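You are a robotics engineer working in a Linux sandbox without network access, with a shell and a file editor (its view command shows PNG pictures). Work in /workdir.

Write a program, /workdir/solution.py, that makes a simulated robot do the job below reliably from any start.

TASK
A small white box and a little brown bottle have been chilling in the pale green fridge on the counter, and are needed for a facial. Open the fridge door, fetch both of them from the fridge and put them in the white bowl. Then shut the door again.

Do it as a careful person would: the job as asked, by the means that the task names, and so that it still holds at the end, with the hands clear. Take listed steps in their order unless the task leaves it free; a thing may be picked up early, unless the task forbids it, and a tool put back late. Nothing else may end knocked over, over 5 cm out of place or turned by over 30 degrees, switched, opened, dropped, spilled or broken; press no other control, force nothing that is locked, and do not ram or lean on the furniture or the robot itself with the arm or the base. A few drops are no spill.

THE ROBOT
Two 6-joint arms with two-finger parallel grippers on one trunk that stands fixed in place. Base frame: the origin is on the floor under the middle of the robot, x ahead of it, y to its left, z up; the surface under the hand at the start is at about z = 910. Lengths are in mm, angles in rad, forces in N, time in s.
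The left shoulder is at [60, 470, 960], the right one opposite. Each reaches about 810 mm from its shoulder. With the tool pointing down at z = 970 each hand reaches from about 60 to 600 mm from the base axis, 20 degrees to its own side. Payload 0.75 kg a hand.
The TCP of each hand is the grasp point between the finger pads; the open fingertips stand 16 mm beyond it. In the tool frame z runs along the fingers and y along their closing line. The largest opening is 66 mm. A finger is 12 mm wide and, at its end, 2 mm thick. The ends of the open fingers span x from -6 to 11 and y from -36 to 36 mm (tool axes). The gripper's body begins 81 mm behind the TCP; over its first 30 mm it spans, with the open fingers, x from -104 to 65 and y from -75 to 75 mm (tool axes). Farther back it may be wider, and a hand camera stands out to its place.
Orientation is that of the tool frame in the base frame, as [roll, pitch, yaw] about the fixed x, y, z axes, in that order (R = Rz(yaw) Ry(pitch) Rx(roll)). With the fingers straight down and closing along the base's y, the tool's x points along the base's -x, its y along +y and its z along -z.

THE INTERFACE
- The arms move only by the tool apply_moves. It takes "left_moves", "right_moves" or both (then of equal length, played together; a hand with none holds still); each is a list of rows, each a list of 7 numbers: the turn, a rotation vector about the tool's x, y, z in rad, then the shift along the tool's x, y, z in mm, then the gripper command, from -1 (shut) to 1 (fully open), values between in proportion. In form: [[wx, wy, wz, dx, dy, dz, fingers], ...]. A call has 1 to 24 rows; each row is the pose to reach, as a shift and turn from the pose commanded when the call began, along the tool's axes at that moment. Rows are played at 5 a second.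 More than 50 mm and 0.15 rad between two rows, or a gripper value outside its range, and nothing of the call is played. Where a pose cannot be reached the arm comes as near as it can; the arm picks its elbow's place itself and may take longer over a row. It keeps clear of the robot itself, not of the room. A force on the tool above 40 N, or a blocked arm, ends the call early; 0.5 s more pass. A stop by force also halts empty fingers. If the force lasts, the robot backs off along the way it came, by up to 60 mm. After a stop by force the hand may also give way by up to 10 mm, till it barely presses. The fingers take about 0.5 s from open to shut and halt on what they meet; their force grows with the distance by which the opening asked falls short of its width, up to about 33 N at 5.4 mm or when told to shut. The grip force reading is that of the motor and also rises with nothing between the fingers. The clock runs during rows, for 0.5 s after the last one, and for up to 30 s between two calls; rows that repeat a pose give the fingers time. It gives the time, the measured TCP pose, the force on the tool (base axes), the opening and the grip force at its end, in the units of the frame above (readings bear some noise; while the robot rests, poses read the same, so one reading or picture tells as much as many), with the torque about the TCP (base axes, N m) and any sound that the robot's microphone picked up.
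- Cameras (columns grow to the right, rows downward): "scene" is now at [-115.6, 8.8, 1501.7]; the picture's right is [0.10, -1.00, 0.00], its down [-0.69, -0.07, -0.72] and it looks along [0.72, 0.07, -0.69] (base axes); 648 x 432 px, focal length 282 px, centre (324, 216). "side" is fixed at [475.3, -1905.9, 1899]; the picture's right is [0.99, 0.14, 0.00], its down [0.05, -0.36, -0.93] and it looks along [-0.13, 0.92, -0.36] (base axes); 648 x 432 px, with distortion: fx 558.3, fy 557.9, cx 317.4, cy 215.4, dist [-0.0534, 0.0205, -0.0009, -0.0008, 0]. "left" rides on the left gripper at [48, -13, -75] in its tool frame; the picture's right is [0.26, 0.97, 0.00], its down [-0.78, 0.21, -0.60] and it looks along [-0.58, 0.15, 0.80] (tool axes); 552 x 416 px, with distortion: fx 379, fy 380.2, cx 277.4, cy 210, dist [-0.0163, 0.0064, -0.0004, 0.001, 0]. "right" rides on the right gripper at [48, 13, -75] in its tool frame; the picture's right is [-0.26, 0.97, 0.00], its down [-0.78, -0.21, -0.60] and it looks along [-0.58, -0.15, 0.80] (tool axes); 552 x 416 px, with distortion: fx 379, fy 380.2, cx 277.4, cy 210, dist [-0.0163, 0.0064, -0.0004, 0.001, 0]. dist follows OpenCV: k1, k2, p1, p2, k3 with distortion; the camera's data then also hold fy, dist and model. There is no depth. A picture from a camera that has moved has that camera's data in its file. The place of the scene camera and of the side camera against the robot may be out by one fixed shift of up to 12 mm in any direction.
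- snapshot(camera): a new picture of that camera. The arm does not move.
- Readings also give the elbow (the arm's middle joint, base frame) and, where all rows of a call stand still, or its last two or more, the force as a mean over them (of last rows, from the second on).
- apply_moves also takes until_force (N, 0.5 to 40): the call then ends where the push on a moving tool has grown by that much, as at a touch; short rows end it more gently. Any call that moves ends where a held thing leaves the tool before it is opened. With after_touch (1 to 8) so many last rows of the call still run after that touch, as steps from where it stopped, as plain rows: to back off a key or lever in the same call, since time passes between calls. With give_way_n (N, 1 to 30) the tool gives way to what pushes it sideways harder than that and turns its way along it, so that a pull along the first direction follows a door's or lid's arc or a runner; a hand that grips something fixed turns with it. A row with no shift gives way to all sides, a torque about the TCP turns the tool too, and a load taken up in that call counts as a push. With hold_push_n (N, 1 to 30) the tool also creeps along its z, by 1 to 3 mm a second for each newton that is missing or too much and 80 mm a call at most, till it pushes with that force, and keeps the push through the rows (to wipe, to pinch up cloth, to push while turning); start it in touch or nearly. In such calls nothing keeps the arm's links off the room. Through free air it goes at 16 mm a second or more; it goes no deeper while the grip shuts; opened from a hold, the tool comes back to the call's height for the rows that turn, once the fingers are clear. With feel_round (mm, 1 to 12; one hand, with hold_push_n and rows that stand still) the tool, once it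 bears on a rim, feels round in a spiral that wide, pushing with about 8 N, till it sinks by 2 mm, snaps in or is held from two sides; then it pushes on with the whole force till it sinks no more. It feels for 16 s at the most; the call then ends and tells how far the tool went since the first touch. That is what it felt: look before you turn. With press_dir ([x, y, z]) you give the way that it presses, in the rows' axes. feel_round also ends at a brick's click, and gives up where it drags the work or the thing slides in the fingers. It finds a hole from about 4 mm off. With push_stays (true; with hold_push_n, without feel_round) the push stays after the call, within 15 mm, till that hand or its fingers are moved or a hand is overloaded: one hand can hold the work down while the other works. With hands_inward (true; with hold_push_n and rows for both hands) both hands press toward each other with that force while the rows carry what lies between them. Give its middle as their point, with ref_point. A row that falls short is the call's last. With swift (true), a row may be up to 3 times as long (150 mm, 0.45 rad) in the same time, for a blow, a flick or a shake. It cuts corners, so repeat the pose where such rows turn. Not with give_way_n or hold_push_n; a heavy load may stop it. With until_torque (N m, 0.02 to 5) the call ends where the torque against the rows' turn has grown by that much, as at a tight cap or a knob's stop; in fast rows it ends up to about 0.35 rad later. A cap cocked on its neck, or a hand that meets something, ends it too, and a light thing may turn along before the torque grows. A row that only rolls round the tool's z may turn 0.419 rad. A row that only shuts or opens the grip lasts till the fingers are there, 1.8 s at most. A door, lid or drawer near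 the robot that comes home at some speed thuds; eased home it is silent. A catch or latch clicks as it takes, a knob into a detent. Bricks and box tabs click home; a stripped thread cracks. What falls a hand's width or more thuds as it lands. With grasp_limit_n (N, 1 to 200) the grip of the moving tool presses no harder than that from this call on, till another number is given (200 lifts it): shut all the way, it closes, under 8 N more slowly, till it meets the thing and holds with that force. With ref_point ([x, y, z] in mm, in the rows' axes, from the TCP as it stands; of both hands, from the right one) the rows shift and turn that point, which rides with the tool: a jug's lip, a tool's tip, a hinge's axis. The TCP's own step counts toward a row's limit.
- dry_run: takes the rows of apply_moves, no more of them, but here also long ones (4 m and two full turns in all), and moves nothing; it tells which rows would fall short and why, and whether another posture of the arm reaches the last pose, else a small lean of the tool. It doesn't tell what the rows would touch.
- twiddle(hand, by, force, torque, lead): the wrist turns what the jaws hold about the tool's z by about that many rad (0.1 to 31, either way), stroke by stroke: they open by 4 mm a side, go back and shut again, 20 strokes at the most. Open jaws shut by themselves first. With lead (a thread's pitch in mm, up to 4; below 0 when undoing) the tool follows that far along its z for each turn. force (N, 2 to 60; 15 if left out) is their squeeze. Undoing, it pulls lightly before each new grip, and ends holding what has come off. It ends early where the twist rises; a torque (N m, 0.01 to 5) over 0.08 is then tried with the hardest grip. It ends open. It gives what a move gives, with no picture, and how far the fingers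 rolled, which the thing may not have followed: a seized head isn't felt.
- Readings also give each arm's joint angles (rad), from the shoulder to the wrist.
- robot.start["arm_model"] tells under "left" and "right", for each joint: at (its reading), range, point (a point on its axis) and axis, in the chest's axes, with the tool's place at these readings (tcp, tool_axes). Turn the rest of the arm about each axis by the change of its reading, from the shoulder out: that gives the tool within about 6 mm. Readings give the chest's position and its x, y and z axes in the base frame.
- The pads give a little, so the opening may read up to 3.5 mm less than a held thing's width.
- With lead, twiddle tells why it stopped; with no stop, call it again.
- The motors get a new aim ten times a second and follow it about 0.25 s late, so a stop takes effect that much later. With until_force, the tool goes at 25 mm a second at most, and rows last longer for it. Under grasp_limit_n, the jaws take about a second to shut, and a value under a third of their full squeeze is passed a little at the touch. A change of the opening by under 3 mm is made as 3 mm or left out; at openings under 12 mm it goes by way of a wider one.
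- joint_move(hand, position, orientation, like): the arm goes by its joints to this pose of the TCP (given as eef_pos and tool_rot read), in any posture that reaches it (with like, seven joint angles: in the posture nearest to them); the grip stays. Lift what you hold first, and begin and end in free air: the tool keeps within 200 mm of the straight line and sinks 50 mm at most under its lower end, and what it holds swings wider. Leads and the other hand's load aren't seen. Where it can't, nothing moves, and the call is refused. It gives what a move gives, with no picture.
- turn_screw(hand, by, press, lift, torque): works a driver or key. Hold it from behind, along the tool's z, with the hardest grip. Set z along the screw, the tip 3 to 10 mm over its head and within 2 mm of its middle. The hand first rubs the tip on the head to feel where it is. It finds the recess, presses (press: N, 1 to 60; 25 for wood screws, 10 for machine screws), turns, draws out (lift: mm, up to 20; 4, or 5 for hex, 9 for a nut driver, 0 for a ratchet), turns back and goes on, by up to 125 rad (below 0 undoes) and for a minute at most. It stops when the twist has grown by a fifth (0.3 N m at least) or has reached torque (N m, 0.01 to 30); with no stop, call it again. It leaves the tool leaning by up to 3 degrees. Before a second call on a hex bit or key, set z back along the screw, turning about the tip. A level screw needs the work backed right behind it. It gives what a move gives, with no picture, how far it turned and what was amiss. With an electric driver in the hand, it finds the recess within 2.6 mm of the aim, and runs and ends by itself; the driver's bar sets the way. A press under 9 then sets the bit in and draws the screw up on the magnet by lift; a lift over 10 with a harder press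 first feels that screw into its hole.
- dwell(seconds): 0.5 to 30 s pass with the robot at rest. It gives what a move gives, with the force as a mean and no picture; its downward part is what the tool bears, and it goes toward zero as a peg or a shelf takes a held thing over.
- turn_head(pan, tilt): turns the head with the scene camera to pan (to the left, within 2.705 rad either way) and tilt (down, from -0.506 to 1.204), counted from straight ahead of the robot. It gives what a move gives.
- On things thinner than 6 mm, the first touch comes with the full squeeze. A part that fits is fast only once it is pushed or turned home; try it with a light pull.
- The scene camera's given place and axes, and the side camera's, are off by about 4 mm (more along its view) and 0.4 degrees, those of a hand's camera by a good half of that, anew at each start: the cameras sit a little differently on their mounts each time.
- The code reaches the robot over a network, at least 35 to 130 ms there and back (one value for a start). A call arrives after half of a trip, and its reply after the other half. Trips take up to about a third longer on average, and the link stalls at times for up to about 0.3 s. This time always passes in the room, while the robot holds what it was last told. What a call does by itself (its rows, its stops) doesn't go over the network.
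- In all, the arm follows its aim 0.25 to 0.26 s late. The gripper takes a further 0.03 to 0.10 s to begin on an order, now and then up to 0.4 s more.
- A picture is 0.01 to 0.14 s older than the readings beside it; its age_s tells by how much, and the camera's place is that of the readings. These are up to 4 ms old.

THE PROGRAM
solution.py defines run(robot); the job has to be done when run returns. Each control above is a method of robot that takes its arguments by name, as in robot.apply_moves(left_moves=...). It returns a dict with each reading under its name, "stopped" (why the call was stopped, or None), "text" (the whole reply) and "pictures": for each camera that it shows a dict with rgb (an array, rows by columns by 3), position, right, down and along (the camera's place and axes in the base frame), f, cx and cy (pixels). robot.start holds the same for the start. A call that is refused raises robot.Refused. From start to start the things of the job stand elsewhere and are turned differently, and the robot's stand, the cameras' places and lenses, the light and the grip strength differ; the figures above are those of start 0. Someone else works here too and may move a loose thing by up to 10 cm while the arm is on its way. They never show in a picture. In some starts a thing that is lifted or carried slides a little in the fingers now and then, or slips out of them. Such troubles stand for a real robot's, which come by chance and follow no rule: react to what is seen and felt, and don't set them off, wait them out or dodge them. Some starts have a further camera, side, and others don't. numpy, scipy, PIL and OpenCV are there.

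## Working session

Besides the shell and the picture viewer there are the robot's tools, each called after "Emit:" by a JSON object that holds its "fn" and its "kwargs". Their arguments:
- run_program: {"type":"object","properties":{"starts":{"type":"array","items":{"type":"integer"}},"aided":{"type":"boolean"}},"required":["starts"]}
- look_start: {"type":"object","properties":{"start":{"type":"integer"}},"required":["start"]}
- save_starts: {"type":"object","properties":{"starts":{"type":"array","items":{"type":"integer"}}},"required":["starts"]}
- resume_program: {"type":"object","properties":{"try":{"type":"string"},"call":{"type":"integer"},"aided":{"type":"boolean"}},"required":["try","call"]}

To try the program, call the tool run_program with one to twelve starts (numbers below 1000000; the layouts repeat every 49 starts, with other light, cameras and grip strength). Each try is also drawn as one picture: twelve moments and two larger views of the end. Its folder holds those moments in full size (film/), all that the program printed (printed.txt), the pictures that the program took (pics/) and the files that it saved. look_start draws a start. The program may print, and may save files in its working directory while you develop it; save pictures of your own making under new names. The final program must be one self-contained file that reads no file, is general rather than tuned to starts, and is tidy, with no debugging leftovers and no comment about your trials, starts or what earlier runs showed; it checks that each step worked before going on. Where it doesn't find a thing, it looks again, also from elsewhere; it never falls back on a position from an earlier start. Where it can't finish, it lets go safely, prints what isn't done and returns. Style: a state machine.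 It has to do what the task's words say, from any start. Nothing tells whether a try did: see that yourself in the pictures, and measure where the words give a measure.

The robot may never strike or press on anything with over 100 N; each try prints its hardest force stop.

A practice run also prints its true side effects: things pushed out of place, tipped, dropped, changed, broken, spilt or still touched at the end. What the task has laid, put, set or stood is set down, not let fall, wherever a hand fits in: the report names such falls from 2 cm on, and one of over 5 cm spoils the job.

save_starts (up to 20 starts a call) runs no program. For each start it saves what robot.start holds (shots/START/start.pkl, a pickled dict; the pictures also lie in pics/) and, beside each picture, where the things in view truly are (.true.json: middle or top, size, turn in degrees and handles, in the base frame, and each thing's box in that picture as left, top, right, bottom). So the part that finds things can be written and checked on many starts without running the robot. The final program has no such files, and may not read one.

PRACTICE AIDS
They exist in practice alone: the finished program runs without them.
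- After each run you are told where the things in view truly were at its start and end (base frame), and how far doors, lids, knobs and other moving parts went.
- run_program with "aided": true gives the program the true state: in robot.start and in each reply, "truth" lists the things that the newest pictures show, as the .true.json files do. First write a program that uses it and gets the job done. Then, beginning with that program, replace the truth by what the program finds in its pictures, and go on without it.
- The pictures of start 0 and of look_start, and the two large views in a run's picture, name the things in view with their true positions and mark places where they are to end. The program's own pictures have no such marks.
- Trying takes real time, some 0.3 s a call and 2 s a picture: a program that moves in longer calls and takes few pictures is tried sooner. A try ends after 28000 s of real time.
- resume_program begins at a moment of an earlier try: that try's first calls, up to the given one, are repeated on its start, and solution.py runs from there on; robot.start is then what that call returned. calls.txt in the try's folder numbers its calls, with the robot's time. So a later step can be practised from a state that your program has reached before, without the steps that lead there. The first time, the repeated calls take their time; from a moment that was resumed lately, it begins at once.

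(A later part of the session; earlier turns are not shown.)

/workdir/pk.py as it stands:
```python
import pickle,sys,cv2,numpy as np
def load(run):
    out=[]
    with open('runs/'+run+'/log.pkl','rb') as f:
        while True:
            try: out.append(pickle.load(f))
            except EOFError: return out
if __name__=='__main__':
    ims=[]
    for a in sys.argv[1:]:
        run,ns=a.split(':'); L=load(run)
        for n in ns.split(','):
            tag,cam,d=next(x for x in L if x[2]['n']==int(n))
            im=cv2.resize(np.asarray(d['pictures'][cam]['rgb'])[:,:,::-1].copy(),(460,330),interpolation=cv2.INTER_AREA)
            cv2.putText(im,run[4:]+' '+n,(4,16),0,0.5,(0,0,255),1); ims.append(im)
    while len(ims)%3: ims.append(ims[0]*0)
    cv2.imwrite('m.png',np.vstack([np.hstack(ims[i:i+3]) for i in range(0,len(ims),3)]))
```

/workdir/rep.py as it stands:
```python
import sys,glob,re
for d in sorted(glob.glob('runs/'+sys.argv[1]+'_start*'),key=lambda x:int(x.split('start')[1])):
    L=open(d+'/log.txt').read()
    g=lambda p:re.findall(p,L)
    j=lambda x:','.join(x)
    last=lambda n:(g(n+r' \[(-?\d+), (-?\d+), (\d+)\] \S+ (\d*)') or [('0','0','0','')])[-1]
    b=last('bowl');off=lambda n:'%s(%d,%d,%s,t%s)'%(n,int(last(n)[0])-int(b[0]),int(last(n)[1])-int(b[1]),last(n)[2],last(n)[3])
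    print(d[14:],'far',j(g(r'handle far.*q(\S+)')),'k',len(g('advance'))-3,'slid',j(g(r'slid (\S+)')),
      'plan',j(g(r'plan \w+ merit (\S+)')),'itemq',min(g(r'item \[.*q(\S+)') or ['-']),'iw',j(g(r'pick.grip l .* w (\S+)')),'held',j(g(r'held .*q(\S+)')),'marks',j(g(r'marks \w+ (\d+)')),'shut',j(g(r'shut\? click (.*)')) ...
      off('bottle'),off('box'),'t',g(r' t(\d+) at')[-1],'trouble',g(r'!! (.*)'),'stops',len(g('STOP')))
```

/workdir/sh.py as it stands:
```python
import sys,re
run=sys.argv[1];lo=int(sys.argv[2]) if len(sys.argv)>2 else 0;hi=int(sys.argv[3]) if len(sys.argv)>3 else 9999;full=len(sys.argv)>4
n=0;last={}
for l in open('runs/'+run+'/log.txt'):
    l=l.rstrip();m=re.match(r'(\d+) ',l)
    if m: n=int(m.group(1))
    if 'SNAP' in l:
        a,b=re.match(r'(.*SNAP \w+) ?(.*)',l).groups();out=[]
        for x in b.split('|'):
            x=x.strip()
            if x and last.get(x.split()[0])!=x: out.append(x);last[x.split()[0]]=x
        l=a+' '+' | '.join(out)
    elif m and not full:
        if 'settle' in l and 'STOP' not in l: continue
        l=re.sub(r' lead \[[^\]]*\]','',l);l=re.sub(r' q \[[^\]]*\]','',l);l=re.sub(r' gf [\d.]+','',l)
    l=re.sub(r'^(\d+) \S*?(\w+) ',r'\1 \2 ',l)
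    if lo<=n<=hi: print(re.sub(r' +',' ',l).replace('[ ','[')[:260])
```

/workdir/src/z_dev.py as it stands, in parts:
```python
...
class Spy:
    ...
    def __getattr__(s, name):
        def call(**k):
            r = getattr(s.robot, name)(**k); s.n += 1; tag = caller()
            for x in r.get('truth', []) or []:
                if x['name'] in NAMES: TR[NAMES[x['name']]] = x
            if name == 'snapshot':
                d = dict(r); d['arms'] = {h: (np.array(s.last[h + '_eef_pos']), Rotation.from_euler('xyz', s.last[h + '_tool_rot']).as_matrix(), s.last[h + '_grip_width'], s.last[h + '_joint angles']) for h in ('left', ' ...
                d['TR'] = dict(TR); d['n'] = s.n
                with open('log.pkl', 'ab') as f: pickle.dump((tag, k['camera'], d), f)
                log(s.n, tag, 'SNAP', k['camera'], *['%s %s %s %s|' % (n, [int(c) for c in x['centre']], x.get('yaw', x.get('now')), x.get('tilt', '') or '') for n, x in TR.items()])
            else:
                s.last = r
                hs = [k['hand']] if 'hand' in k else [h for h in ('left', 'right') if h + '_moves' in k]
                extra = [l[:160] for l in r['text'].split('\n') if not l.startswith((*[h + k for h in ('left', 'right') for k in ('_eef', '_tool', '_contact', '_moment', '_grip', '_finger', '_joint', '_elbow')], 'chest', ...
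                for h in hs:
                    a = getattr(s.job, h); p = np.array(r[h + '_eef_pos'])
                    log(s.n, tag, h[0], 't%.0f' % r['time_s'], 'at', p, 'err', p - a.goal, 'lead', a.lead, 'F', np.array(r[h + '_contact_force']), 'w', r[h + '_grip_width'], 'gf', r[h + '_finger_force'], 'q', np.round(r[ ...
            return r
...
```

```bash
cd /workdir && python3 rep.py 030 && python3 sh.py 030_start142 62 135 | cut -c1-210
```

```text
106 far 0.81,0.76,0.93 k 17 slid 0.4 plan 6.3,15.7 itemq 0.61 iw 11.6,35.4 held 0.52,0.47,0.72,0.66 marks 2457,1836 shut True angle -1.1 bottle(12,5,960,t) box(-22,-1,966,t) t 203 trouble [] stops 1
118 far 0.81,0.94,0.79 k 10 slid 19.0 plan 5.7,15.2 itemq 0.61 iw 12.0,35.8 held 0.49,0.47,0.59,0.56 marks 1746,1665 shut True angle 0.1 bottle(28,5,960,t) box(-14,-6,966,t) t 190 trouble [] stops 0
124 far 0.78,0.87,0.79,0.88 k 17 slid 16.7,1.8 plan 7.8,15.4 itemq 0.57 iw 11.2,36.2 held 0.50,0.45,0.62,0.62 marks 1338,2526 shut True angle 0.5 bottle(19,4,960,t) box(-18,2,966,t) t 246 trouble ['open_door: the door sticks'] stops 3
142 far 0.84,0.95 k 12 slid 0.1 plan 2.8,-4.1 itemq 0.58 iw 11.4,42.2 held 0.50,0.44,0.55,0.45 marks 1715,5144 shut True angle 0.7 bottle(46,-11,962,t24) box(-24,6,970,t59) t 188 trouble [] stops 6
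62 swing r t69 at [260.5 -271. 1065.7] err [-7.6 3.8 7.4] F [-14.9 -0.3 6.3] w 11.9 right joints allow a turn about the tool's z of: [4.538, -1.396]
63 swing r t71 at [264. -287.6 1066.2] err [-7. 3.2 7.9] F [-19.7 0.6 5.4] w 11.7 right joints allow a turn about the tool's z of: [4.712, -1.396]
64 grip r t74 at [263.8 -287.7 1066.2] err [-7.2 3.1 7.9] F [-1.7 0.5 -0.3] w 25.7 left_mean force: [-0.44, -0.41, -1.45] right_mean force: [-1.81, 0.54, -0.37] right joints allow a turn about the tool's z of: 
== find_item
65 grip l t74 at [259.6 449.4 1202.4] err [-0.4 -0.6 2.4] F [-0.4 -0.8 -0.5] w 65.8 left_mean force: [-0.61, -0.19, -1.16] right_mean force: [-1.62, 1.04, -0.36] left joints allow a turn about the tool's z of: 
66 withdraw l t76 at [270.8 352.4 1199.4] err [-2.5 2.4 -0.6] F [-6.8 5.2 -13. ] w 65.8 left joints allow a turn about the tool's z of: [3.491, -2.443]
67 joint_move l t78 at [280.7 296.8 1199. ] err [7.4 -53.2 -1. ] F [3.3 -8.9 9.3] w 65.8
68 overview SNAP scene door [366, -233, 1070] 95.7 | bottle [550, -55, 1005] 90.0 | box [550, -120, 1010] 90.0
 see_bowl [376.8 147.8 910. ] q1.00 s0.70
 see_cabinet [669.1 -89.6 910. ] 0.4 q0.94 s0.54
 see_in_fridge bottle [552.8 -45.3 1004.5] s0.53
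 see_in_fridge box [549.2 -111.4 1010.5] s0.54
== pick
 plan bottle merit 2.8 -20 27.5 room 4 stretch 591
69 pick l t82 at [471.9 -22. 1066. ] err [-2.8 1.1 -6.9] F [-11.6 19.2 -3.8] w 65.8 left joints allow a turn about the tool's z of: [1.047, -5.061]
71 look SNAP left 
 item [0.7 -7.4 -3.5] [3. 8.1 -0.1] q0.79
72 pick l t85 at [512.7 -38.8 1042.5] err [0.5 -0.2 -2.3] F [-15.1 22.3 -3.5] w 65.8 left joints allow a turn about the tool's z of: [0.873, -5.061]
73 look SNAP left 
 item [-0.5 -6.9 -2. ] [2.5 6.2 -0.2] q0.64
74 pick l t86 at [535.5 -48.6 1030.6] err [0.2 -1.7 -2.1] F [-17.6 26.7 -4.9] w 45.8 left joints allow a turn about the tool's z of: [0.873, -5.061]
76 look SNAP left 
 item [-1.5 -6.9 -0.8] [1.5 4. -0.2] q0.58
77 pick l t89 at [554.3 -53.8 1022.4] err [-0.2 0.3 -0.1] F [-18.4 27.9 -5. ] w 45.8 left joints allow a turn about the tool's z of: [0.698, -5.236]
78 grip l t91 at [555.3 -55.3 1021.7] err [0.8 -1.2 -0.8] F [5. -8.9 4.9] w 11.4 left_mean force: [-5.68, 7.2, 1.34] right_mean force: [-0.7, 0.22, 0.1] left joints allow a turn about the tool's z of: [0.698, -
== lift
79 carry l t92 at [554. -53.2 1049.4] err [2. -0. -3.1] F [-18.8 28.1 -6.7] w 11.2 left joints allow a turn about the tool's z of: [0.698, -5.411]
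80 carry l t94 at [544.1 -50.9 1032.7] err [10.5 -4.3 -31.8] F [-18.9 28.9 -6.5] w 11.2 STOP stopped in row 2 (left hand): the force on the tool passed its limit at 40 N (the readings are from after the left jo
81 carry l t95 at [542.5 -49.2 1035.3] err [8.9 -2.6 -29.2] F [-19.2 29. -7. ] w 11.2 STOP stopped in row 3 (left hand): the force on the tool passed its limit at 40 N (the readings are from after the left join
82 carry l t96 at [540.9 -48. 1045.1] err [7.3 -1.4 -19.4] F [-8.7 13. -1.4] w 11.2 STOP stopped in row 3 (left hand): the force on the tool passed its limit at 40 N (the readings are from after the left joints
83 carry l t97 at [538.4 -48.6 1046.4] err [4.8 -2. -18.1] F [-2.4 4.5 -7.6] w 11.2 left joints allow a turn about the tool's z of: [0.698, -5.236]
84 carry l t99 at [477.2 -29.4 1078.5] err [6.2 -5.1 -14. ] F [14.4 -24.6 2.4] w 11.2 left joints allow a turn about the tool's z of: [0.873, -5.061]
== place
85 carry l t100 at [475.6 -25.8 1048.9] err [4.6 -1.5 -11.3] F [12.9 -23. 0.6] w 11.2 left joints allow a turn about the tool's z of: [1.047, -4.887]
86 carry l t102 at [334.7 156.8 1064.8] err [5.2 -3.7 4.6] F [7.2 -12.6 -0.7] w 11.2 left joints allow a turn about the tool's z of: [1.396, -4.538]
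87 overview SNAP scene bottle [328, 159, 1045] 90.0
 see_bowl [377. 148. 910.] q1.00 s0.57
88 look SNAP left bottle [328, 160, 1044] 90.0
 held [1. -1.6 -6.1] [-0.1 0.5 -0.8] q0.50
 spot_bowl [3.5 -6.3 3.2] [-2.5 0. 0. ] q0.55
89 carry l t104 at [398.4 137.5 1072.6] err [-0.1 4.6 9.1] F [-8.6 10. -4.7] w 11.2 left joints allow a turn about the tool's z of: [1.396, -4.712]
90 overview SNAP scene bottle [393, 138, 1053] 90.0 1
 see_bowl [377.5 147.9 910. ] q0.96 s0.53
91 look SNAP left 
 held [3.2 -0.6 -4.9] [-1.8 -2.4 -1.9] q0.44
 spot_bowl [3.5 -6.3 3.2] [0.2 -7.5 0.2] q0.16
92 carry l t107 at [405.2 134.1 1020.7] err [2.9 0.1 16.7] F [-0.6 -3.3 4.9] w 11.2 left joints allow a turn about the tool's z of: [1.571, -4.538]
95 carry l t110 at [404.4 130.9 981.3] err [-0.7 -2.1 2.3] F [0.1 -2.1 7.2] w 11.2 left joints allow a turn about the tool's z of: [1.745, -4.189]
96 grip l t112 at [404.4 130.8 981.3] err [-0.7 -2.2 2.3] F [-0.8 0.7 -0.3] w 27.3 left_mean force: [-1.18, 0.21, -0.74] right_mean force: [-0.62, 0.16, 0.01] left joints allow a turn about the tool's z of: [1.
97 place l t114 at [377.7 140.8 1007.8] err [1. -2.8 -13.6] F [8.1 -13.2 -3.2] w 27.3 left joints allow a turn about the tool's z of: [1.571, -4.363]
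98 sight_bowl l t115 at [339.3 153.9 1062. ] err [0.5 -3.4 -11.2] F [8.5 -13.1 0.4] w 66.0 left joints allow a turn about the tool's z of: [1.571, -4.538]
99 overview SNAP scene bottle [393, 135, 961] 85.0
 see_bowl [377.3 148. 910. ] q0.90 s0.51
100 look SNAP left 
 spot_bowl [3.1 -6.4 2.9] [-1.2 0.3 -0. ] q1.00
 marks bottle 1715
== find_item
101 grip l t116 at [338.8 154.1 1061.7] err [-0. -3.2 -11.5] F [7.3 -12.8 1.1] w 66.0 left_mean force: [7.63, -12.71, -0.09] right_mean force: [-0.51, 0.04, -0.13] left joints allow a turn about the tool's z of
102 withdraw l t118 at [260.9 184. 1124.5] err [-1.5 -1.8 -15.5] F [2.2 -2.2 -10. ] w 66.0 left joints allow a turn about the tool's z of: [1.396, -4.712]
103 travel l t119 at [277.6 295.2 1197.2] err [-2.4 -4.8 -2.8] F [0.3 -2.5 -8.3] w 66.0 left joints allow a turn about the tool's z of: [1.047, -4.887]
104 overview SNAP scene 
 see_bowl [376.8 147.8 910. ] q1.00 s0.70
 see_cabinet [669.6 -89.8 910. ] 0.3 q0.93 s0.53
 see_in_fridge box [549.8 -111.4 1010.5] s0.53
== pick
 plan box merit -4.1 -45 17.5 room 1 stretch 598
105 pick l t123 at [484.5 -52.6 1072. ] err [-1.5 2.4 0.5] F [-8.4 15.2 3.1] w 66.0 left joints allow a turn about the tool's z of: [0.873, -5.236]
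107 look SNAP left 
 item [4. -9.6 1.3] [-4.8 -2.8 0.7] q0.86
108 pick l t126 at [519.4 -87.1 1061.8] err [-1.1 -2. 1.4] F [-12.4 22.3 -1.2] w 66.0 left joints allow a turn about the tool's z of: [0.524, -5.585]
110 look SNAP left 
 item [0.8 -9.2 -0.7] [-1.1 0.9 0.9] q0.89
111 pick l t128 at [540.6 -107.2 1048.9] err [0.9 -0.3 -0.1] F [-17.1 26.7 -2.8] w 66.0 left joints allow a turn about the tool's z of: [0.349, -5.76]
112 look SNAP left 
 item [0.2 -9.3 -0.8] [-1. 1. 0.9] q0.89
113 pick l t129 at [557.6 -124.8 1041. ] err [1.5 -1. -0.4] F [-16. 24.2 -1.7] w 66.0 left joints allow a turn about the tool's z of: [0.175, -5.934]
114 grip l t132 at [558.8 -126.1 1027.1] err [2.7 -2.3 -14.3] F [10.9 -18.4 3.5] w 42.2 left_mean force: [-5.3, 7.96, -0.19] right_mean force: [-0.35, -0.04, 0.18] left joints allow a turn about the tool's z of
== lift
115 carry l t133 at [557.5 -121.9 1033. ] err [3.5 -0.1 -38.4] F [6.7 -7.4 -6.6] w 42.0 left joints allow a turn about the tool's z of: [0.175, -5.934]
117 carry l t135 at [543.1 -109.5 1067.1] err [4. -2.5 -16.3] F [-17.4 24.2 -8.2] w 42.0 STOP stopped in row 2 (left hand): the force on the tool passed its limit at 40 N (the readings are from after the left j
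118 carry l t137 at [541.3 -109.9 1068.8] err [2.2 -2.9 -14.6] F [-15.8 23.2 -5.4] w 42.0 STOP stopped in row 3 (left hand): the force on the tool passed its limit at 40 N (the readings are from after the left 
119 carry l t138 at [541.8 -109.2 1071.2] err [2.7 -2.2 -12.2] F [22.4 -30.5 3.3] w 42.0 left joints allow a turn about the tool's z of: [0.175, -5.934]
120 carry l t139 at [538.6 -107.3 1077.8] err [50.3 -50.6 -33.6] F [-23.1 30.9 -9.5] w 42.0 STOP stopped in row 2 (left hand): the force on the tool passed its limit at 40 N (the readings are from after the lef
121 carry l t140 at [493.4 -59.5 1106.9] err [5.1 -2.8 -4.5] F [14.7 -22.1 2.8] w 42.0 left joints allow a turn about the tool's z of: [0.349, -5.585]
== place
122 carry l t141 at [492.1 -59.4 1106.4] err [3.8 -2.7 -7.5] F [5.1 -7.8 -5.7] w 42.0 left joints allow a turn about the tool's z of: [0.349, -5.585]
123 carry l t143 at [330.9 157.5 1127.1] err [1.1 -2.6 13.2] F [7. -13. 1.6] w 42.0 left joints allow a turn about the tool's z of: [1.571, -4.538]
124 overview SNAP scene box [319, 162, 1106] 114.0 2
 see_bowl [377.3 147.9 910. ] q1.00 s0.62
125 look SNAP left 
 held [11.3 -1.1 -15.7] [46.1 -2.4 -1.2] q0.55
126 carry l t147 at [364. 150.5 1122.8] err [-3.9 5.2 17.9] F [-7.6 10.9 -5.3] w 42.0 left joints allow a turn about the tool's z of: [1.396, -4.538]
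127 overview SNAP scene box [352, 154, 1102] 114.0
 see_bowl [377. 147.9 910. ] q0.98 s0.64
128 look SNAP left 
 held [11.7 0.2 -12.6] [46.4 0.5 0.8] q0.45
129 carry l t152 at [370.2 143.2 1040.1] err [0.6 0.4 27.2] F [0.9 -1. 8.4] w 42.0 left joints allow a turn about the tool's z of: [2.094, -4.014]
132 carry l t156 at [371.5 139.1 988. ] err [-0.9 -2.7 0.1] F [-0.9 -1.7 7.6] w 40.7 left joints allow a turn about the tool's z of: [2.269, -3.665]
133 grip l t157 at [372.2 140. 987.6] err [-0.2 -1.8 -0.3] F [1.1 -0.3 5.9] w 56.5 left_mean force: [0.7, -0.53, 6.56] right_mean force: [-0.2, 0.15, 0.06] left joints allow a turn about the tool's z of: [2.269
134 place l t159 at [342.2 151.9 1011. ] err [1.1 -1.6 -12.2] F [8.3 -12.1 -4.1] w 56.5 left joints allow a turn about the tool's z of: [2.094, -3.84]
135 sight_bowl l t160 at [336.7 158. 1055.1] err [-1.3 0.7 -17.8] F [-1.8 -1.4 -9.6] w 65.6 left joints allow a turn about the tool's z of: [1.571, -4.363]
```

View /workdir/runs/030_start142/film.png

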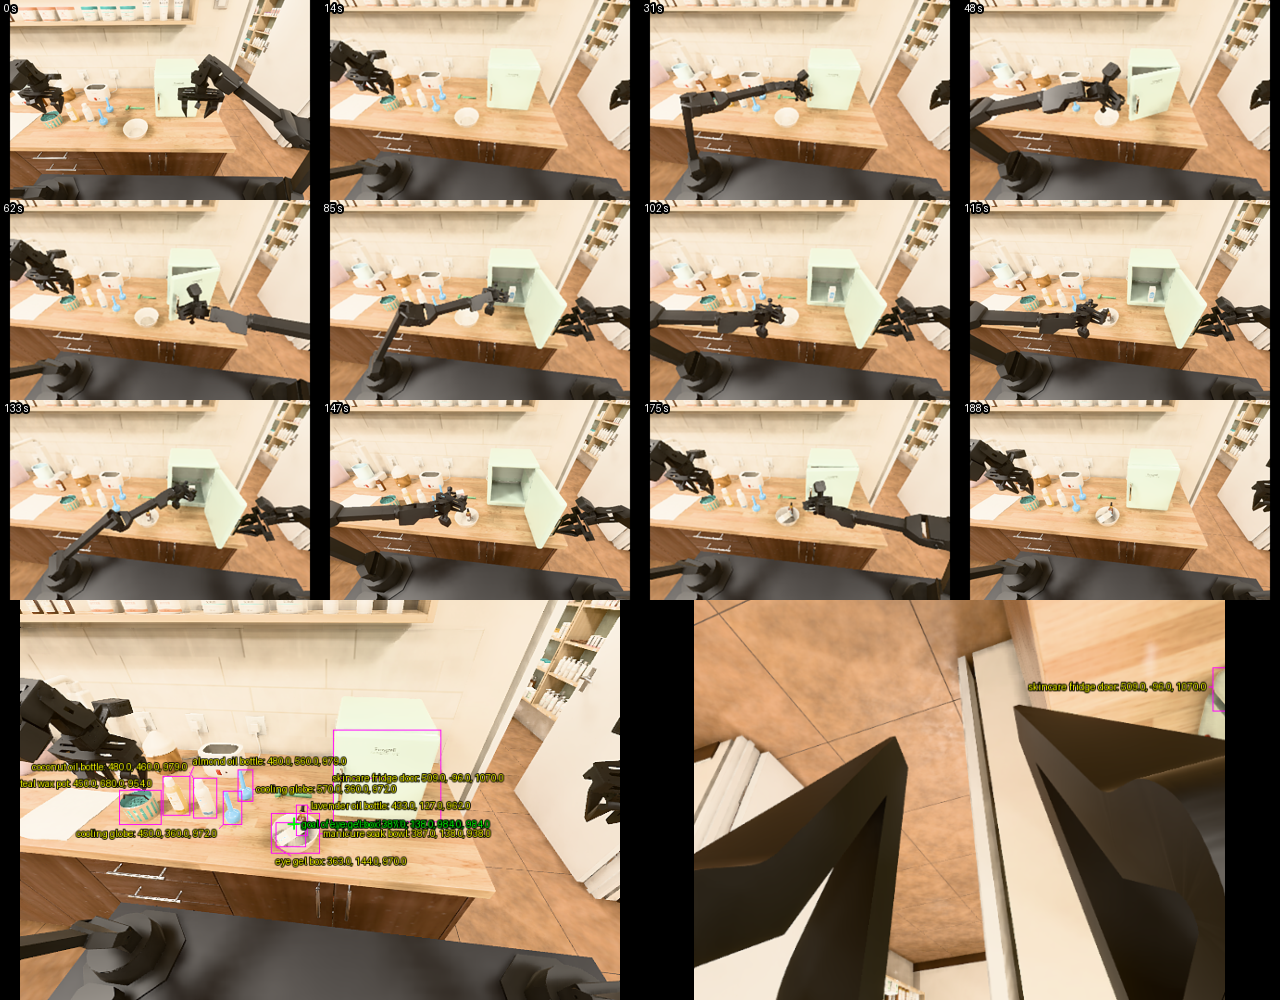

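```bash
cd /workdir && sed -i "s/'_joint', '_elbow')/'_joint', '_elbow', ' joints allow', '_mean')/" src/z_dev.py && sed -i 's/print(re.sub(r. +.,. .,l)/print(re.sub(r" (left|right)( joints allow|_mean).*","",re.sub(r" +"," ",l))/' sh.py && python3 sh.py 030_start142 128 142 full | cut -c1-210; python3 pk.py 030_start142:112,125,128,136,137,141; python3 sh.py 030_start124 35 85 | grep -v advance | cut -c1-170
```

```text
128 look SNAP left 
 held [11.7 0.2 -12.6] [46.4 0.5 0.8] q0.45
129 carry l t152 at [370.2 143.2 1040.1] err [0.6 0.4 27.2] lead [-1.7 1. 18. ] F [0.9 -1. 8.4] w 42.0 gf 6.3 q [1.1, -0.06, 0.0, 2.23, -1.84, 0.74, -0.95]
130 settle l t153 at [369.8 143.1 1016.1] err [0.2 0.3 3.2] lead [-2.2 0.7 -3.7] F [2.2 -1.2 6.6] w 41.6 gf 6.8 q [1.11, -0.01, 0.0, 2.26, -1.92, 0.77, -0.84]
131 settle l t154 at [370.1 142.6 1013.7] err [0.5 -0.2 0.8] lead [-2.3 0.5 -6.3] F [0.1 -1.8 7.9] w 41.6 gf 6.5 q [1.11, 0.0, 0.0, 2.26, -1.93, 0.77, -0.83]
132 carry l t156 at [371.5 139.1 988. ] err [-0.9 -2.7 0.1] lead [-2.3 0.5 -6.3] F [-0.9 -1.7 7.6] w 40.7 gf 6.4 q [1.1, 0.07, 0.0, 2.29, -2.03, 0.8, -0.7]
133 grip l t157 at [372.2 140. 987.6] err [-0.2 -1.8 -0.3] lead [-2.3 0.5 -6.3] F [1.1 -0.3 5.9] w 56.5 gf 0.1 q [1.1, 0.08, 0.0, 2.29, -2.03, 0.8, -0.7]
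134 place l t159 at [342.2 151.9 1011. ] err [1.1 -1.6 -12.2] lead [-2.3 0.5 -6.3] F [8.3 -12.1 -4.1] w 56.5 gf 0.0 q [1.18, -0.06, 0.0, 2.33, -1.86, 0.82, -0.87]
135 sight_bowl l t160 at [336.7 158. 1055.1] err [-1.3 0.7 -17.8] lead [-2.3 0.5 -6.3] F [-1.8 -1.4 -9.6] w 65.6 gf 0.1 q [1.17, -0.2, 0.0, 2.2, -1.39, 0.74, -1.41]
136 overview SNAP scene bowl [387, 138, 938] -6.0 | bottle [433, 127, 962] 78.0 24 | box [363, 144, 970] 104.0 59
 see_bowl [387.7 145.4 910. ] q0.97 s0.54
137 look SNAP left 
 spot_bowl [3.5 -6.2 2.7] [-1.2 -0.1 0. ] q0.79
 marks box 5144
== find_item
138 grip l t162 at [337. 158.1 1056.2] err [-1. 0.8 -16.7] lead [-2.3 0.5 -6.3] F [-0.9 -2.3 -8.2] w 65.6 gf 0.0 q [1.17, -0.2, 0.0, 2.2, -1.39, 0.74, -1.41]
139 withdraw l t163 at [259.8 187.5 1124.1] err [-1.7 1.7 -15.9] lead [-2.3 0.5 -6.3] F [1.9 -2.8 -9.9] w 65.6 gf 0.0 q [1.44, -0.44, 0.0, 2.18, -1.17, 1.06, -1.64]
140 travel l t165 at [278.6 297.8 1196.5] err [-1.4 -2.2 -3.5] lead [0. 0. 4.] F [0.9 -2. -7.7] w 65.6 gf 0.1 q [1.29, -0.64, 0.0, 2.02, -0.98, 1.35, -1.94]
141 overview SNAP scene 
 see_bowl [387.9 145.3 910. ] q0.98 s0.67
 see_cabinet [670.1 -90.1 910. ] 0.1 q0.87 s0.51
== clear_way
 lack -44.1
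== shut_door
142 joint_move l t167 at [258.9 450.1 1200.4] err [-21.1 150.1 0.4] lead [0. 0. 4.] F [-7. 0.4 -14.2] w 65.6 gf 0.0 q [0.14, -0.56, 0.0, 1.62, -0.04, 1.84, 0.12]
35 travel l t41 at [264.3 449. 1199.4] err [4.3 -1. -0.6] F [7. 0.7 4.6] w 65.8
 far look 230 leeway 52
36 sight_handle l t44 at [413.8 371.4 1074.5] err [-1.4 1.3 -0.5] F [-7. -3.3 -2.1] w 65.8
37 look SNAP left 
 handle far [21.2 4.8 10.3] q0.78
38 sight_handle l t46 at [500.7 248.6 1108. ] err [-1.9 1.9 -5. ] F [-13.8 5.1 -5.1] w 65.8
40 look SNAP left 
 handle near [7.1 -2.6 8.1] q0.80 shift [6.8 -2.1 6.5]
41 sight_handle l t49 at [502.9 209.4 1099.4] err [-1.2 0.4 -0.1] F [-13.6 5.8 -4.5] w 65.8
42 look SNAP left 
 handle near [9.8 -9.3 7.8] q0.80 shift [5.7 -2.7 6.3]
43 take_handle l t50 at [515.9 181.5 1080.4] err [-0.9 0.1 -1.4] F [-13.7 7. -3. ] w 29.8
44 take_handle l t51 at [525.4 162.9 1068.5] err [-1.3 0.7 -0.8] F [-16.6 9.1 -2.4] w 29.5
45 grip l t52 at [525.9 162.1 1068.4] err [-0.8 -0.1 -0.9] F [-18.5 7. 0.6] w 10.5
 anchor [-0.8 -0. 0. ] shift [4.9 -2.8 6.3] angle 0.0
46 overview SNAP scene door [563, 51, 1070] -0.0
 see_cabinet [719.5 58.4 910. ] -0.3 q0.72 s0.36
47 draw_steadily l t53 at [525.9 162.2 1068.5] err [1.7 -1. -0.8] F [5.7 -2.5 5.2] w 10.5
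48 draw_steadily l t54 at [526. 162.3 1068.6] err [3.7 -2.2 -0.7] F [16.4 -6.2 7.2] w 10.2
49 draw_steadily l t55 at [525.8 162.4 1068.6] err [5. -1.1 -0.7] F [22.4 -8.8 8.4] w 10.2
50 draw_steadily l t55 at [525.8 162.3 1068.6] err [5.8 0.2 -0.7] F [20.7 -6.5 7.3] w 10.2
51 draw_steadily l t56 at [525.7 162.3 1068.6] err [7. 1.2 -0.7] F [20.6 -7.3 6.6] w 10.2
52 draw_steadily l t57 at [525.6 162.4 1068.6] err [8.4 2.2 -0.7] F [26.7 -8.9 7.7] w 10.2
53 draw_steadily l t58 at [525.5 162.3 1068.6] err [9.2 3.4 -0.7] F [25.9 -6.9 6.9] w 10.2
54 draw_steadily l t58 at [525.5 162.3 1068.6] err [10.5 4.5 -0.7] F [27.1 -7.8 7. ] w 10.2
55 draw_steadily l t59 at [525.4 162.3 1068.7] err [11.7 5.5 -0.6] F [17.1 -7.4 1.8] w 10.2
56 draw_steadily l t60 at [525.4 162.4 1068.7] err [13.5 4.4 -0.6] F [27.5 -10.2 6.8] w 10.2
57 draw_steadily l t61 at [525.2 162.5 1068.7] err [14.7 5.4 -0.6] F [34.1 -12.8 7.4] w 10.0
58 draw_steadily l t62 at [525. 162.5 1068.7] err [15.2 6.9 -0.6] F [35.4 -9.9 8.4] w 10.0
59 draw_steadily l t62 at [524.8 162.2 1068.5] err [15.7 8.1 -0.8] F [35.3 -10.2 7.8] w 10.0
60 draw_steadily l t63 at [524.9 162.2 1068.5] err [16.5 9.5 -0.8] F [29.1 -6.3 6.1] w 10.2
61 draw_steadily l t64 at [525. 162.1 1068.5] err [18.2 10.2 -0.8] F [30.1 -8.4 5.8] w 10.2
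62 draw_steadily l t65 at [524.8 162.1 1068.6] err [19.5 11.1 -0.7] F [36.4 -9.9 7. ] w 10.2
63 draw_steadily l t65 at [524.7 162.1 1068.6] err [19.9 12.7 -0.7] F [30.8 -4.4 4.9] w 10.0
64 draw_steadily l t66 at [524.5 162.1 1068.5] err [21.3 13.6 -0.8] F [30.9 -6. 5.4] w 10.0
65 draw_steadily l t67 at [525.2 162.3 1068.6] err [23.4 14.7 -0.7] F [4.2 -4.1 -2.7] w 10.0 STOP stopped in row 1 (left hand): the force on the tool passed its limit at 
66 draw_steadily l t68 at [523.8 161.7 1068.8] err [20.8 15. -0.5] F [35.8 -8. 0.4] w 10.0
67 draw_steadily l t69 at [518.8 159.8 1068.4] err [17.3 11.2 -0.8] F [37.3 -8.6 2. ] w 10.0
68 draw_steadily l t70 at [510. 157.2 1068.5] err [12.1 3.6 -0.7] F [35.8 -12.8 1.9] w 10.0
69 unlatch l t70 at [505.6 157.2 1068.2] err [12.8 1.2 -1. ] F [-16.9 5.1 -6.1] w 10.0 STOP stopped in row 1 (left hand): the force on the tool passed its limit at 40 N (
70 overview SNAP scene door [551, 50, 1070] -0.0 | fridge [708, 63, 1065] -85.0
 see_cabinet [707.1 69.6 910. ] 5.6 q0.71 s0.35
 see_bowl [473.5 258.8 910. ] q0.95 s0.63
 slid 16.7 came 20.3
71 swing l t73 at [519.2 159.9 1068.9] err [-6.7 -2.2 -0.4] F [-34.5 12.6 -10.7] w 9.5
!! open_door: the door sticks
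== regain_door
72 relax l t74 at [519.7 160. 1068.9] err [0.5 0.1 -0.4] F [-0.8 5.5 3.8] w 9.2
73 grip l t75 at [522. 158.7 1069.4] err [2.8 -1.2 0.1] F [-0.5 0. -1. ] w 31.2
74 leave_handle l t77 at [475.9 236.7 1180.4] err [7.3 -1. -3.9] F [0.7 -2.9 -8.6] w 32.2
75 joint_move l t79 at [265.2 448. 1201.2] err [-203.4 210.3 16.9] F [7.9 -2.1 9.5] w 32.2
76 travel l t80 at [263.7 449. 1200.8] err [3.7 -1. 0.8] F [8.2 -1.4 11.8] w 66.0
77 travel r t81 at [260. -449.7 1203.4] err [0. 0.3 3.4] F [-0.2 0.5 1.4] w 66.0
78 overview SNAP scene door [565, 56, 1070] 0.0 | fridge [722, 61, 1065] -88.0
 see_door [549.8 -70. 910.3] 0.7 q0.72 free [555.3 -69.6 910. ] 2.1 q0.73
 see_bowl [475.5 258.8 910. ] q1.00 s0.70
== clear_way
 lack -0.1
== open_door
79 travel l t82 at [263.5 449. 1200.5] err [3.5 -1. 0.5] F [8.3 -1.6 10.9] w 66.0
 far look 230 leeway 52
80 sight_handle l t85 at [416.9 370.2 1075.5] err [-2.3 0.4 0.5] F [-5.8 -2.8 -0.2] w 66.0
81 look SNAP left 
 handle far [18.1 8.3 9.9] q0.87
82 sight_handle l t87 at [496.9 251.3 1109. ] err [-2.6 1.1 -4. ] F [-11.8 3.9 -3. ] w 66.0
84 look SNAP left 
 handle near [6. -0.9 8.2] q0.81 shift [4.8 1.7 6.6]
85 sight_handle l t89 at [501.7 213.4 1098.9] err [-0.3 0.6 -0.7] F [-13.8 5.7 -4.3] w 66.0
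```

View /workdir/m.png

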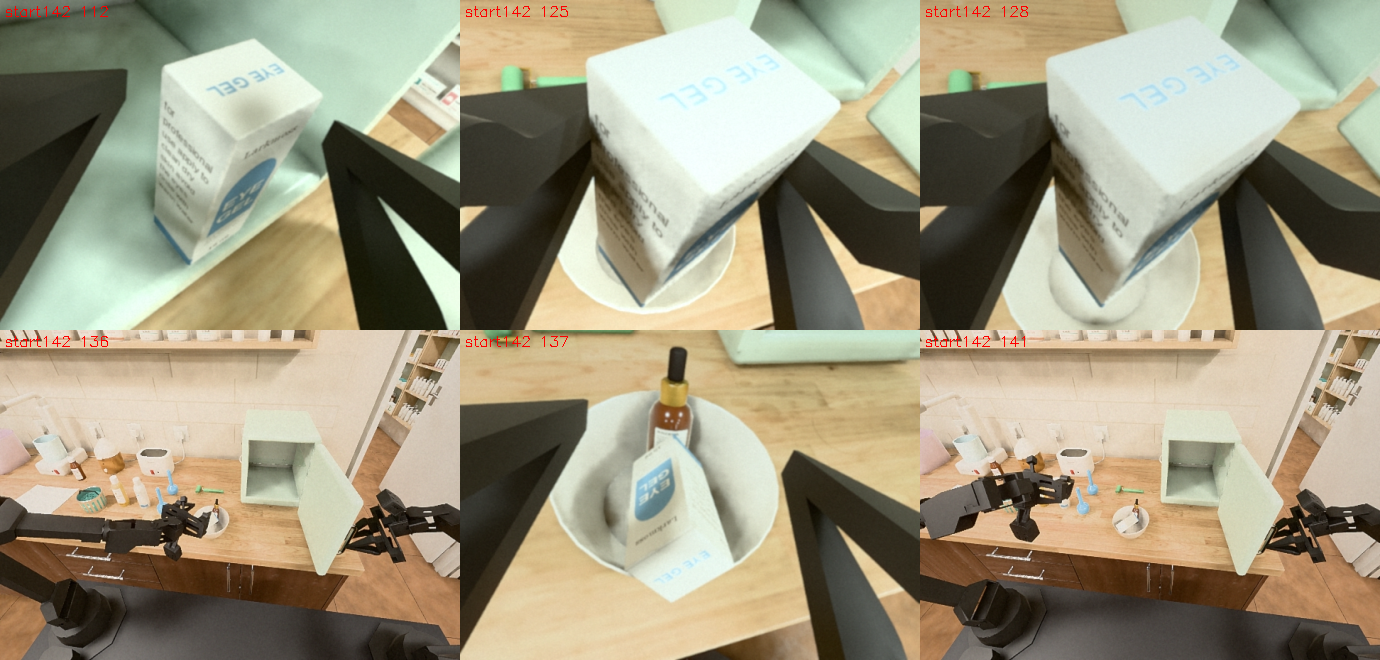

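```bash
cd /workdir && for r in 12 9 13 14; do echo "=== $r"; python3 sh.py 025_start$r | awk '/INJECT/{p=1} p' | grep -v " l t\| r t\|see_bowl\|see_cabinet\|SNAP [a-z]* *$\|spot_bowl\|handle\|far look" | cut -c1-150 | head -34; done
```

```text
=== 12
 INJECT drop bottle (3, 0.9)
!! lift: the bottle slipped out of the fingers
== find_item
72 overview SNAP scene bottle [464, -24, 952] 86.0 49 | box [500, -70, 1010] 91.0
 see_in_fridge bottle [586.7 51.6 1004.5] s0.18
 see_in_fridge box [500.9 -67. 1010.5] s0.54
== search
 marks bottle 0
 see_anywhere bottle False True 456 [460. -44. 924.5] [1. 0.3 0. ] s0.21 q0.50
 see_anywhere bottle False False 633 [468. -32. 956.5] [0. 0. 1.] s0.31 q0.64
 see_anywhere bottle True True 677 [528.3 -34.5 972.5] [-1. 0. 0.] s0.15 q0.35
 see_anywhere bottle True False 427 [539.3 17.7 1004.5] [0. 0. 1.] s0.01 q0.00
== pick
 plan bottle merit -4.0 -25 30.0 room 4 stretch 527
 item [-10.4 -21.4 4.9] [11.9 8.8 0.4] q0.44
 item [-18.4 -14.3 5.1] [24.9 30.8 -0.9] q0.59
 item [-20.7 -11.5 4.3] [29.8 38.2 -0.7] q0.63
== lift
== place
100 overview SNAP scene bottle [257, 238, 1037] 147.0 54 | box [502, -76, 1010] 96.0
101 look SNAP left bottle [257, 238, 1036] 147.0 54
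 held [-5.4 2.8 2.5] [-0.2 54. 0.9] q0.46
103 overview SNAP scene bottle [398, 200, 1035] 152.0 35
104 look SNAP left bottle [398, 199, 1034] 152.0 35
 held [-3.4 2.4 2. ] [-0. 46.2 -1.9] q0.50
!! place: the left arm was stopped: stopped in row 9 (left hand): the force on the tool passed its limit at 40 N (the readings are from after the stop
== place
116 overview SNAP scene bowl [390, 193, 938] -37.0 | bottle [253, 239, 1044] 128.0 63
117 look SNAP left bottle [253, 238, 1044] 128.0 63
 held [-4. 2.7 -0.7] [-0. 59.2 1.6] q0.44
119 overview SNAP scene bottle [441, 179, 1038] 141.0 44
 held [-3.7 2.1 0.9] [-0.6 57.6 -0.2] q0.47
!! place: the left arm was stopped: stopped in row 10 (left hand): the force on the tool passed its limit at 40 N (the readings are from after the sto
== place
=== 9
 INJECT drop box (5, 0.4)
!! place: the box slipped out of the fingers
== find_item
110 overview SNAP scene door [367, -137, 1070] 97.4 | box [449, 155, 926] 170.0 90
 see_in_fridge box [528.1 -60.8 1010.5] s0.05
== search
 marks box 0
 see_anywhere box False True 1076 [444. 156. 926.5] [0.3 1. 0. ] s0.65 q0.96
 see_anywhere box False False 1032 [376. 116. 962.5] [0. 0. 1.] s0.39 q0.76
 see_anywhere box True True 2140 [536.1 6.2 974.5] [-0.7 0.7 0. ] s0.14 q0.50
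 see_anywhere box True False 1518 [536.1 -61.8 1010.5] [0. 0. 1.] s0.04 q0.20
 votes [(np.float64(1.87), array([444. , 156. , 926.5]), 90, False), (np.float64(1.31), array([376. , 116. , 962.5]), 0, False)]
== pick
 plan box merit 8.4 170 20.0 room 18 stretch 565
 item [4.7 -10.8 -1.8] [-4.7 -0.7 4.6] q1.00
 item [5.4 -6.6 -4.2] [-3.8 0.5 5.3] q0.99
 item [3.1 -2.8 -6.3] [-3.1 0.5 5.8] q1.00
== lift
== place
143 overview SNAP scene box [348, 245, 1058] -104.0 162
 held [-23.7 -2.3 -32. ] [-1.5 16.9 -3.2] q0.69
146 overview SNAP scene box [420, 230, 1077] -104.0 155
 held [-0.3 -1.3 7.9] [-2.1 -17.8 -1.6] q0.69
149 overview SNAP scene bottle [345, 262, 951] 87.0 58 | box [353, 243, 1052] -104.0 178
150 look SNAP left box [352, 243, 1052] -104.0 178
 held [-23.5 -2.5 -26.5] [-1.9 18. -1.9] q0.64
152 overview SNAP scene box [417, 227, 1087] -104.0 154
153 look SNAP left box [417, 227, 1086] -104.0 154
 held [-23.3 -2.7 -31.3] [-1.3 16.8 -4.3] q0.65
161 overview SNAP scene box [467, 212, 955] -102.0 128
 marks box 0
!! place: I don't see the box in the bowl
== find_item
 see_in_fridge box [528.2 -57.9 1010.5] s0.05
=== 13
 INJECT drop box (3, 0.9)
!! lift: the box slipped out of the fingers
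== find_item
109 overview SNAP scene box [424, 19, 928] -25.0 90
 see_in_fridge box [534.2 -115.4 1010.5] s0.05
== search
 marks box 0
 see_anywhere box False True 1086 [436. 4. 926.5] [0.3 1. 0. ] s0.68 q1.00
 see_anywhere box False False 1230 [448. 40. 962.5] [0. 0. 1.] s0.36 q0.65
 see_anywhere box True True 1819 [506.8 -45.1 974.5] [-0.7 0.7 0. ] s0.14 q0.47
 see_anywhere box True False 1276 [538.2 -113.4 1010.5] [0. 0. 1.] s0.05 q0.14
 votes [(np.float64(2.01), array([436. , 4. , 926.5]), 90, False), (np.float64(1.25), array([448. , 40. , 962.5]), 0, False)]
== pick
 plan box merit -5.7 30 45.0 room 8 stretch 444
 item [-4.6 10.2 12.8] [-1.9 4.1 4. ] q0.77
126 look SNAP left bottle [345, 181, 955] 103.0 50
 item [-7. 10.2 9.1] [-2.8 3.8 1.6] q0.85
 item [-6.6 10.7 8.6] [-3.8 1.1 1.4] q0.80
== lift
== place
140 overview SNAP scene box [304, 251, 1066] -18.0 5
141 look SNAP left box [304, 250, 1066] -18.0 5
 held [-29.9 -0.9 -23.9] [1.6 40.8 -5.7] q0.59
143 overview SNAP scene box [390, 215, 1111] -20.0 33
144 look SNAP left box [390, 215, 1112] -20.0 33
 held [-26.9 -5.3 -28.6] [-11. 41.3 12.3] q0.67
146 overview SNAP scene box [388, 191, 1098] -21.0 33
 held [-29.2 -3.6 -27.6] [-5.7 43.3 4.4] q0.67
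154 overview SNAP scene bottle [345, 181, 955] 101.0 50 | box [439, 163, 957] -44.0 52
 marks box 0
!! place: I don't see the box in the bowl
== find_item
 see_in_fridge box [538.4 -118.3 1010.5] s0.05
== search
=== 14
 INJECT drop box (3, 0.9)
!! lift: the box slipped out of the fingers
== find_item
110 overview SNAP scene box [443, -99, 928] 160.0 90
 see_in_fridge box [536.8 -96.3 1010.5] s0.07
== search
 marks box 0
 see_anywhere box False True 1066 [444. -96. 926.5] [0.3 1. 0. ] s0.68 q1.00
 see_anywhere box False False 1034 [392. -56. 962.5] [0. 0. 1.] s0.33 q0.58
 see_anywhere box True True 2095 [541.5 -32.4 974.5] [-0.7 0.7 0. ] s0.21 q0.57
 see_anywhere box True False 1503 [540.8 -96.4 1010.5] [0. 0. 1.] s0.06 q0.27
 votes [(np.float64(1.95), array([444. , -96. , 926.5]), 90, False), (np.float64(1.08), array([392. , -56. , 962.5]), 0, False)]
== pick
 plan box merit 6.6 20 40.0 room 18 stretch 571
 item [2.5 -9.2 -3.4] [2.3 -3.8 -5. ] q0.83
 item [-0.1 -6.8 -4.9] [-0.6 -3.6 -6.1] q0.71
 item [-2.9 -14.8 -10.1] [-2. -3.9 -6.8] q0.62
!! pick: the box isn't where it seemed to be
== find_item
135 overview SNAP scene door [361, -177, 1070] 98.9 | fridge [669, -47, 1065] -92.0 | box [442, -97, 928] 117.0 90
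 see_in_fridge box [535.2 -98.3 1010.5] s0.07
== search
 marks box 0
 see_anywhere box False True 1775 [300. -192. 926.5] [1. 0. 0.] s0.45 q0.67
 see_anywhere box False False 2098 [388. -60. 962.5] [0. 0. 1.] s0.33 q0.53
 see_anywhere box True True 2276 [538. -17.4 974.5] [-0.7 0.7 0. ] s0.17 q0.55
 see_anywhere box True False 1974 [543.2 -97.6 1010.5] [0. 0. 1.] s0.07 q0.36
== pick
 plan box merit -22.1 155 60.0 room -9 stretch 610
!! pick: the hand has no room to take the box
== find_item
 see_in_fridge box [535.4 -98.3 1010.5] s0.07
== search
 marks box 0
```

```bash
cd /workdir && python3 sh.py 025_start9 128 162 | grep -v see_bowl | cut -c1-150; python3 pk.py 025_start9:144,147,153 025_start13:141,144,155
```

```text
128 look SNAP left 
 item [5.4 -6.6 -4.2] [-3.8 0.5 5.3] q0.99
129 pick l t154 at [442.5 102.9 934.4] err [2.2 -3.9 -18.4] F [24.2 -29.3 3.1] w 65.6
132 look SNAP left 
 item [3.1 -2.8 -6.3] [-3.1 0.5 5.8] q1.00
133 pick l t157 at [440.9 115.1 927.9] err [-0.3 -3.5 1.2] F [19.1 -25.3 6. ] w 65.6
134 grip l t160 at [441.8 118.5 927.3] err [0.6 -0.1 0.6] F [5.4 -6.5 0.1] w 38.1
== lift
135 carry l t162 at [441.5 118.4 959.3] err [0.7 0.8 2.6] F [-14.5 17.4 -9.4] w 35.5
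136 carry l t164 at [428.5 128.8 1045.9] err [-11. 15.1 -0.8] F [-16.6 20.4 -10.5] w 35.5
== place
137 withdraw l t165 at [404.3 131.6 1078.7] err [-25. 46.9 -67.6] F [-2.9 10.1 -19.9] w 35.5
138 withdraw l t166 at [347. 212.8 1168.1] err [17.2 -15.4 -14. ] F [15.6 -19.4 15. ] w 35.5
139 travel l t172 at [322.2 246.9 1178.9] err [42.2 -53.1 -21.1] F [7.4 -12.7 9.4] w 35.5
140 travel l t176 at [290.4 289.9 1177.6] err [10.4 -10.1 -22.4] F [3.3 -9.6 8.1] w 35.5
141 carry l t178 at [289.1 293.1 1091. ] err [9.1 -6.9 -15.1] F [-2.3 -3.2 5.8] w 35.5
142 carry l t179 at [327.7 247.6 1088.7] err [7.2 -7.2 -17.4] F [-3. -0.3 5.2] w 35.5
143 overview SNAP scene box [348, 245, 1058] -104.0 162
144 look SNAP left 
 held [-23.7 -2.3 -32. ] [-1.5 16.9 -3.2] q0.69
145 carry l t181 at [397.2 234.4 1105.7] err [7.7 -4.8 -23.1] F [-8.2 8.6 -2.7] w 35.5
146 overview SNAP scene box [420, 230, 1077] -104.0 155
147 look SNAP left 
 held [-0.3 -1.3 7.9] [-2.1 -17.8 -1.6] q0.69
148 carry l t184 at [344.5 239.9 1088.6] err [11.1 -9.7 -29.4] F [3.1 -0.1 -10.9] w 35.5
149 overview SNAP scene bottle [345, 262, 951] 87.0 58 | box [353, 243, 1052] -104.0 178
150 look SNAP left box [352, 243, 1052] -104.0 178
 held [-23.5 -2.5 -26.5] [-1.9 18. -1.9] q0.64
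151 carry l t186 at [393.3 231.5 1114.6] err [8.3 -6.5 -14.9] F [-1.6 -2.9 6. ] w 35.5
152 overview SNAP scene box [417, 227, 1087] -104.0 154
153 look SNAP left box [417, 227, 1086] -104.0 154
 held [-23.3 -2.7 -31.3] [-1.3 16.8 -4.3] q0.65
154 carry l t189 at [404.1 231. 1020.8] err [10.5 -8.1 -14.7] F [1.5 -1.8 7.1] w 35.5
157 carry l t193 at [397.2 236.9 1009.7] err [0.7 -1.6 -0.8] F [1.4 -2.2 8.2] w 35.5
158 grip l t194 at [397.8 238. 1008.7] err [1.3 -0.5 -1.8] F [-1.4 -3.4 5.5] w 51.3
159 place l t195 at [364.9 242.1 1031.1] err [1.8 -3.3 -12.3] F [9.1 -10.7 -2.1] w 51.3
160 sight_bowl l t196 at [319.7 254.9 1048.9] err [-1.5 0.7 -16.2] F [2.8 0.2 -9.8] w 66.0
161 overview SNAP scene box [467, 212, 955] -102.0 128
162 look SNAP left 
 spot_bowl [4.9 -0.3 -4.7] [-1.7 1.8 0. ] q0.90
 marks box 0
!! place: I don't see the box in the bowl
== find_item
```

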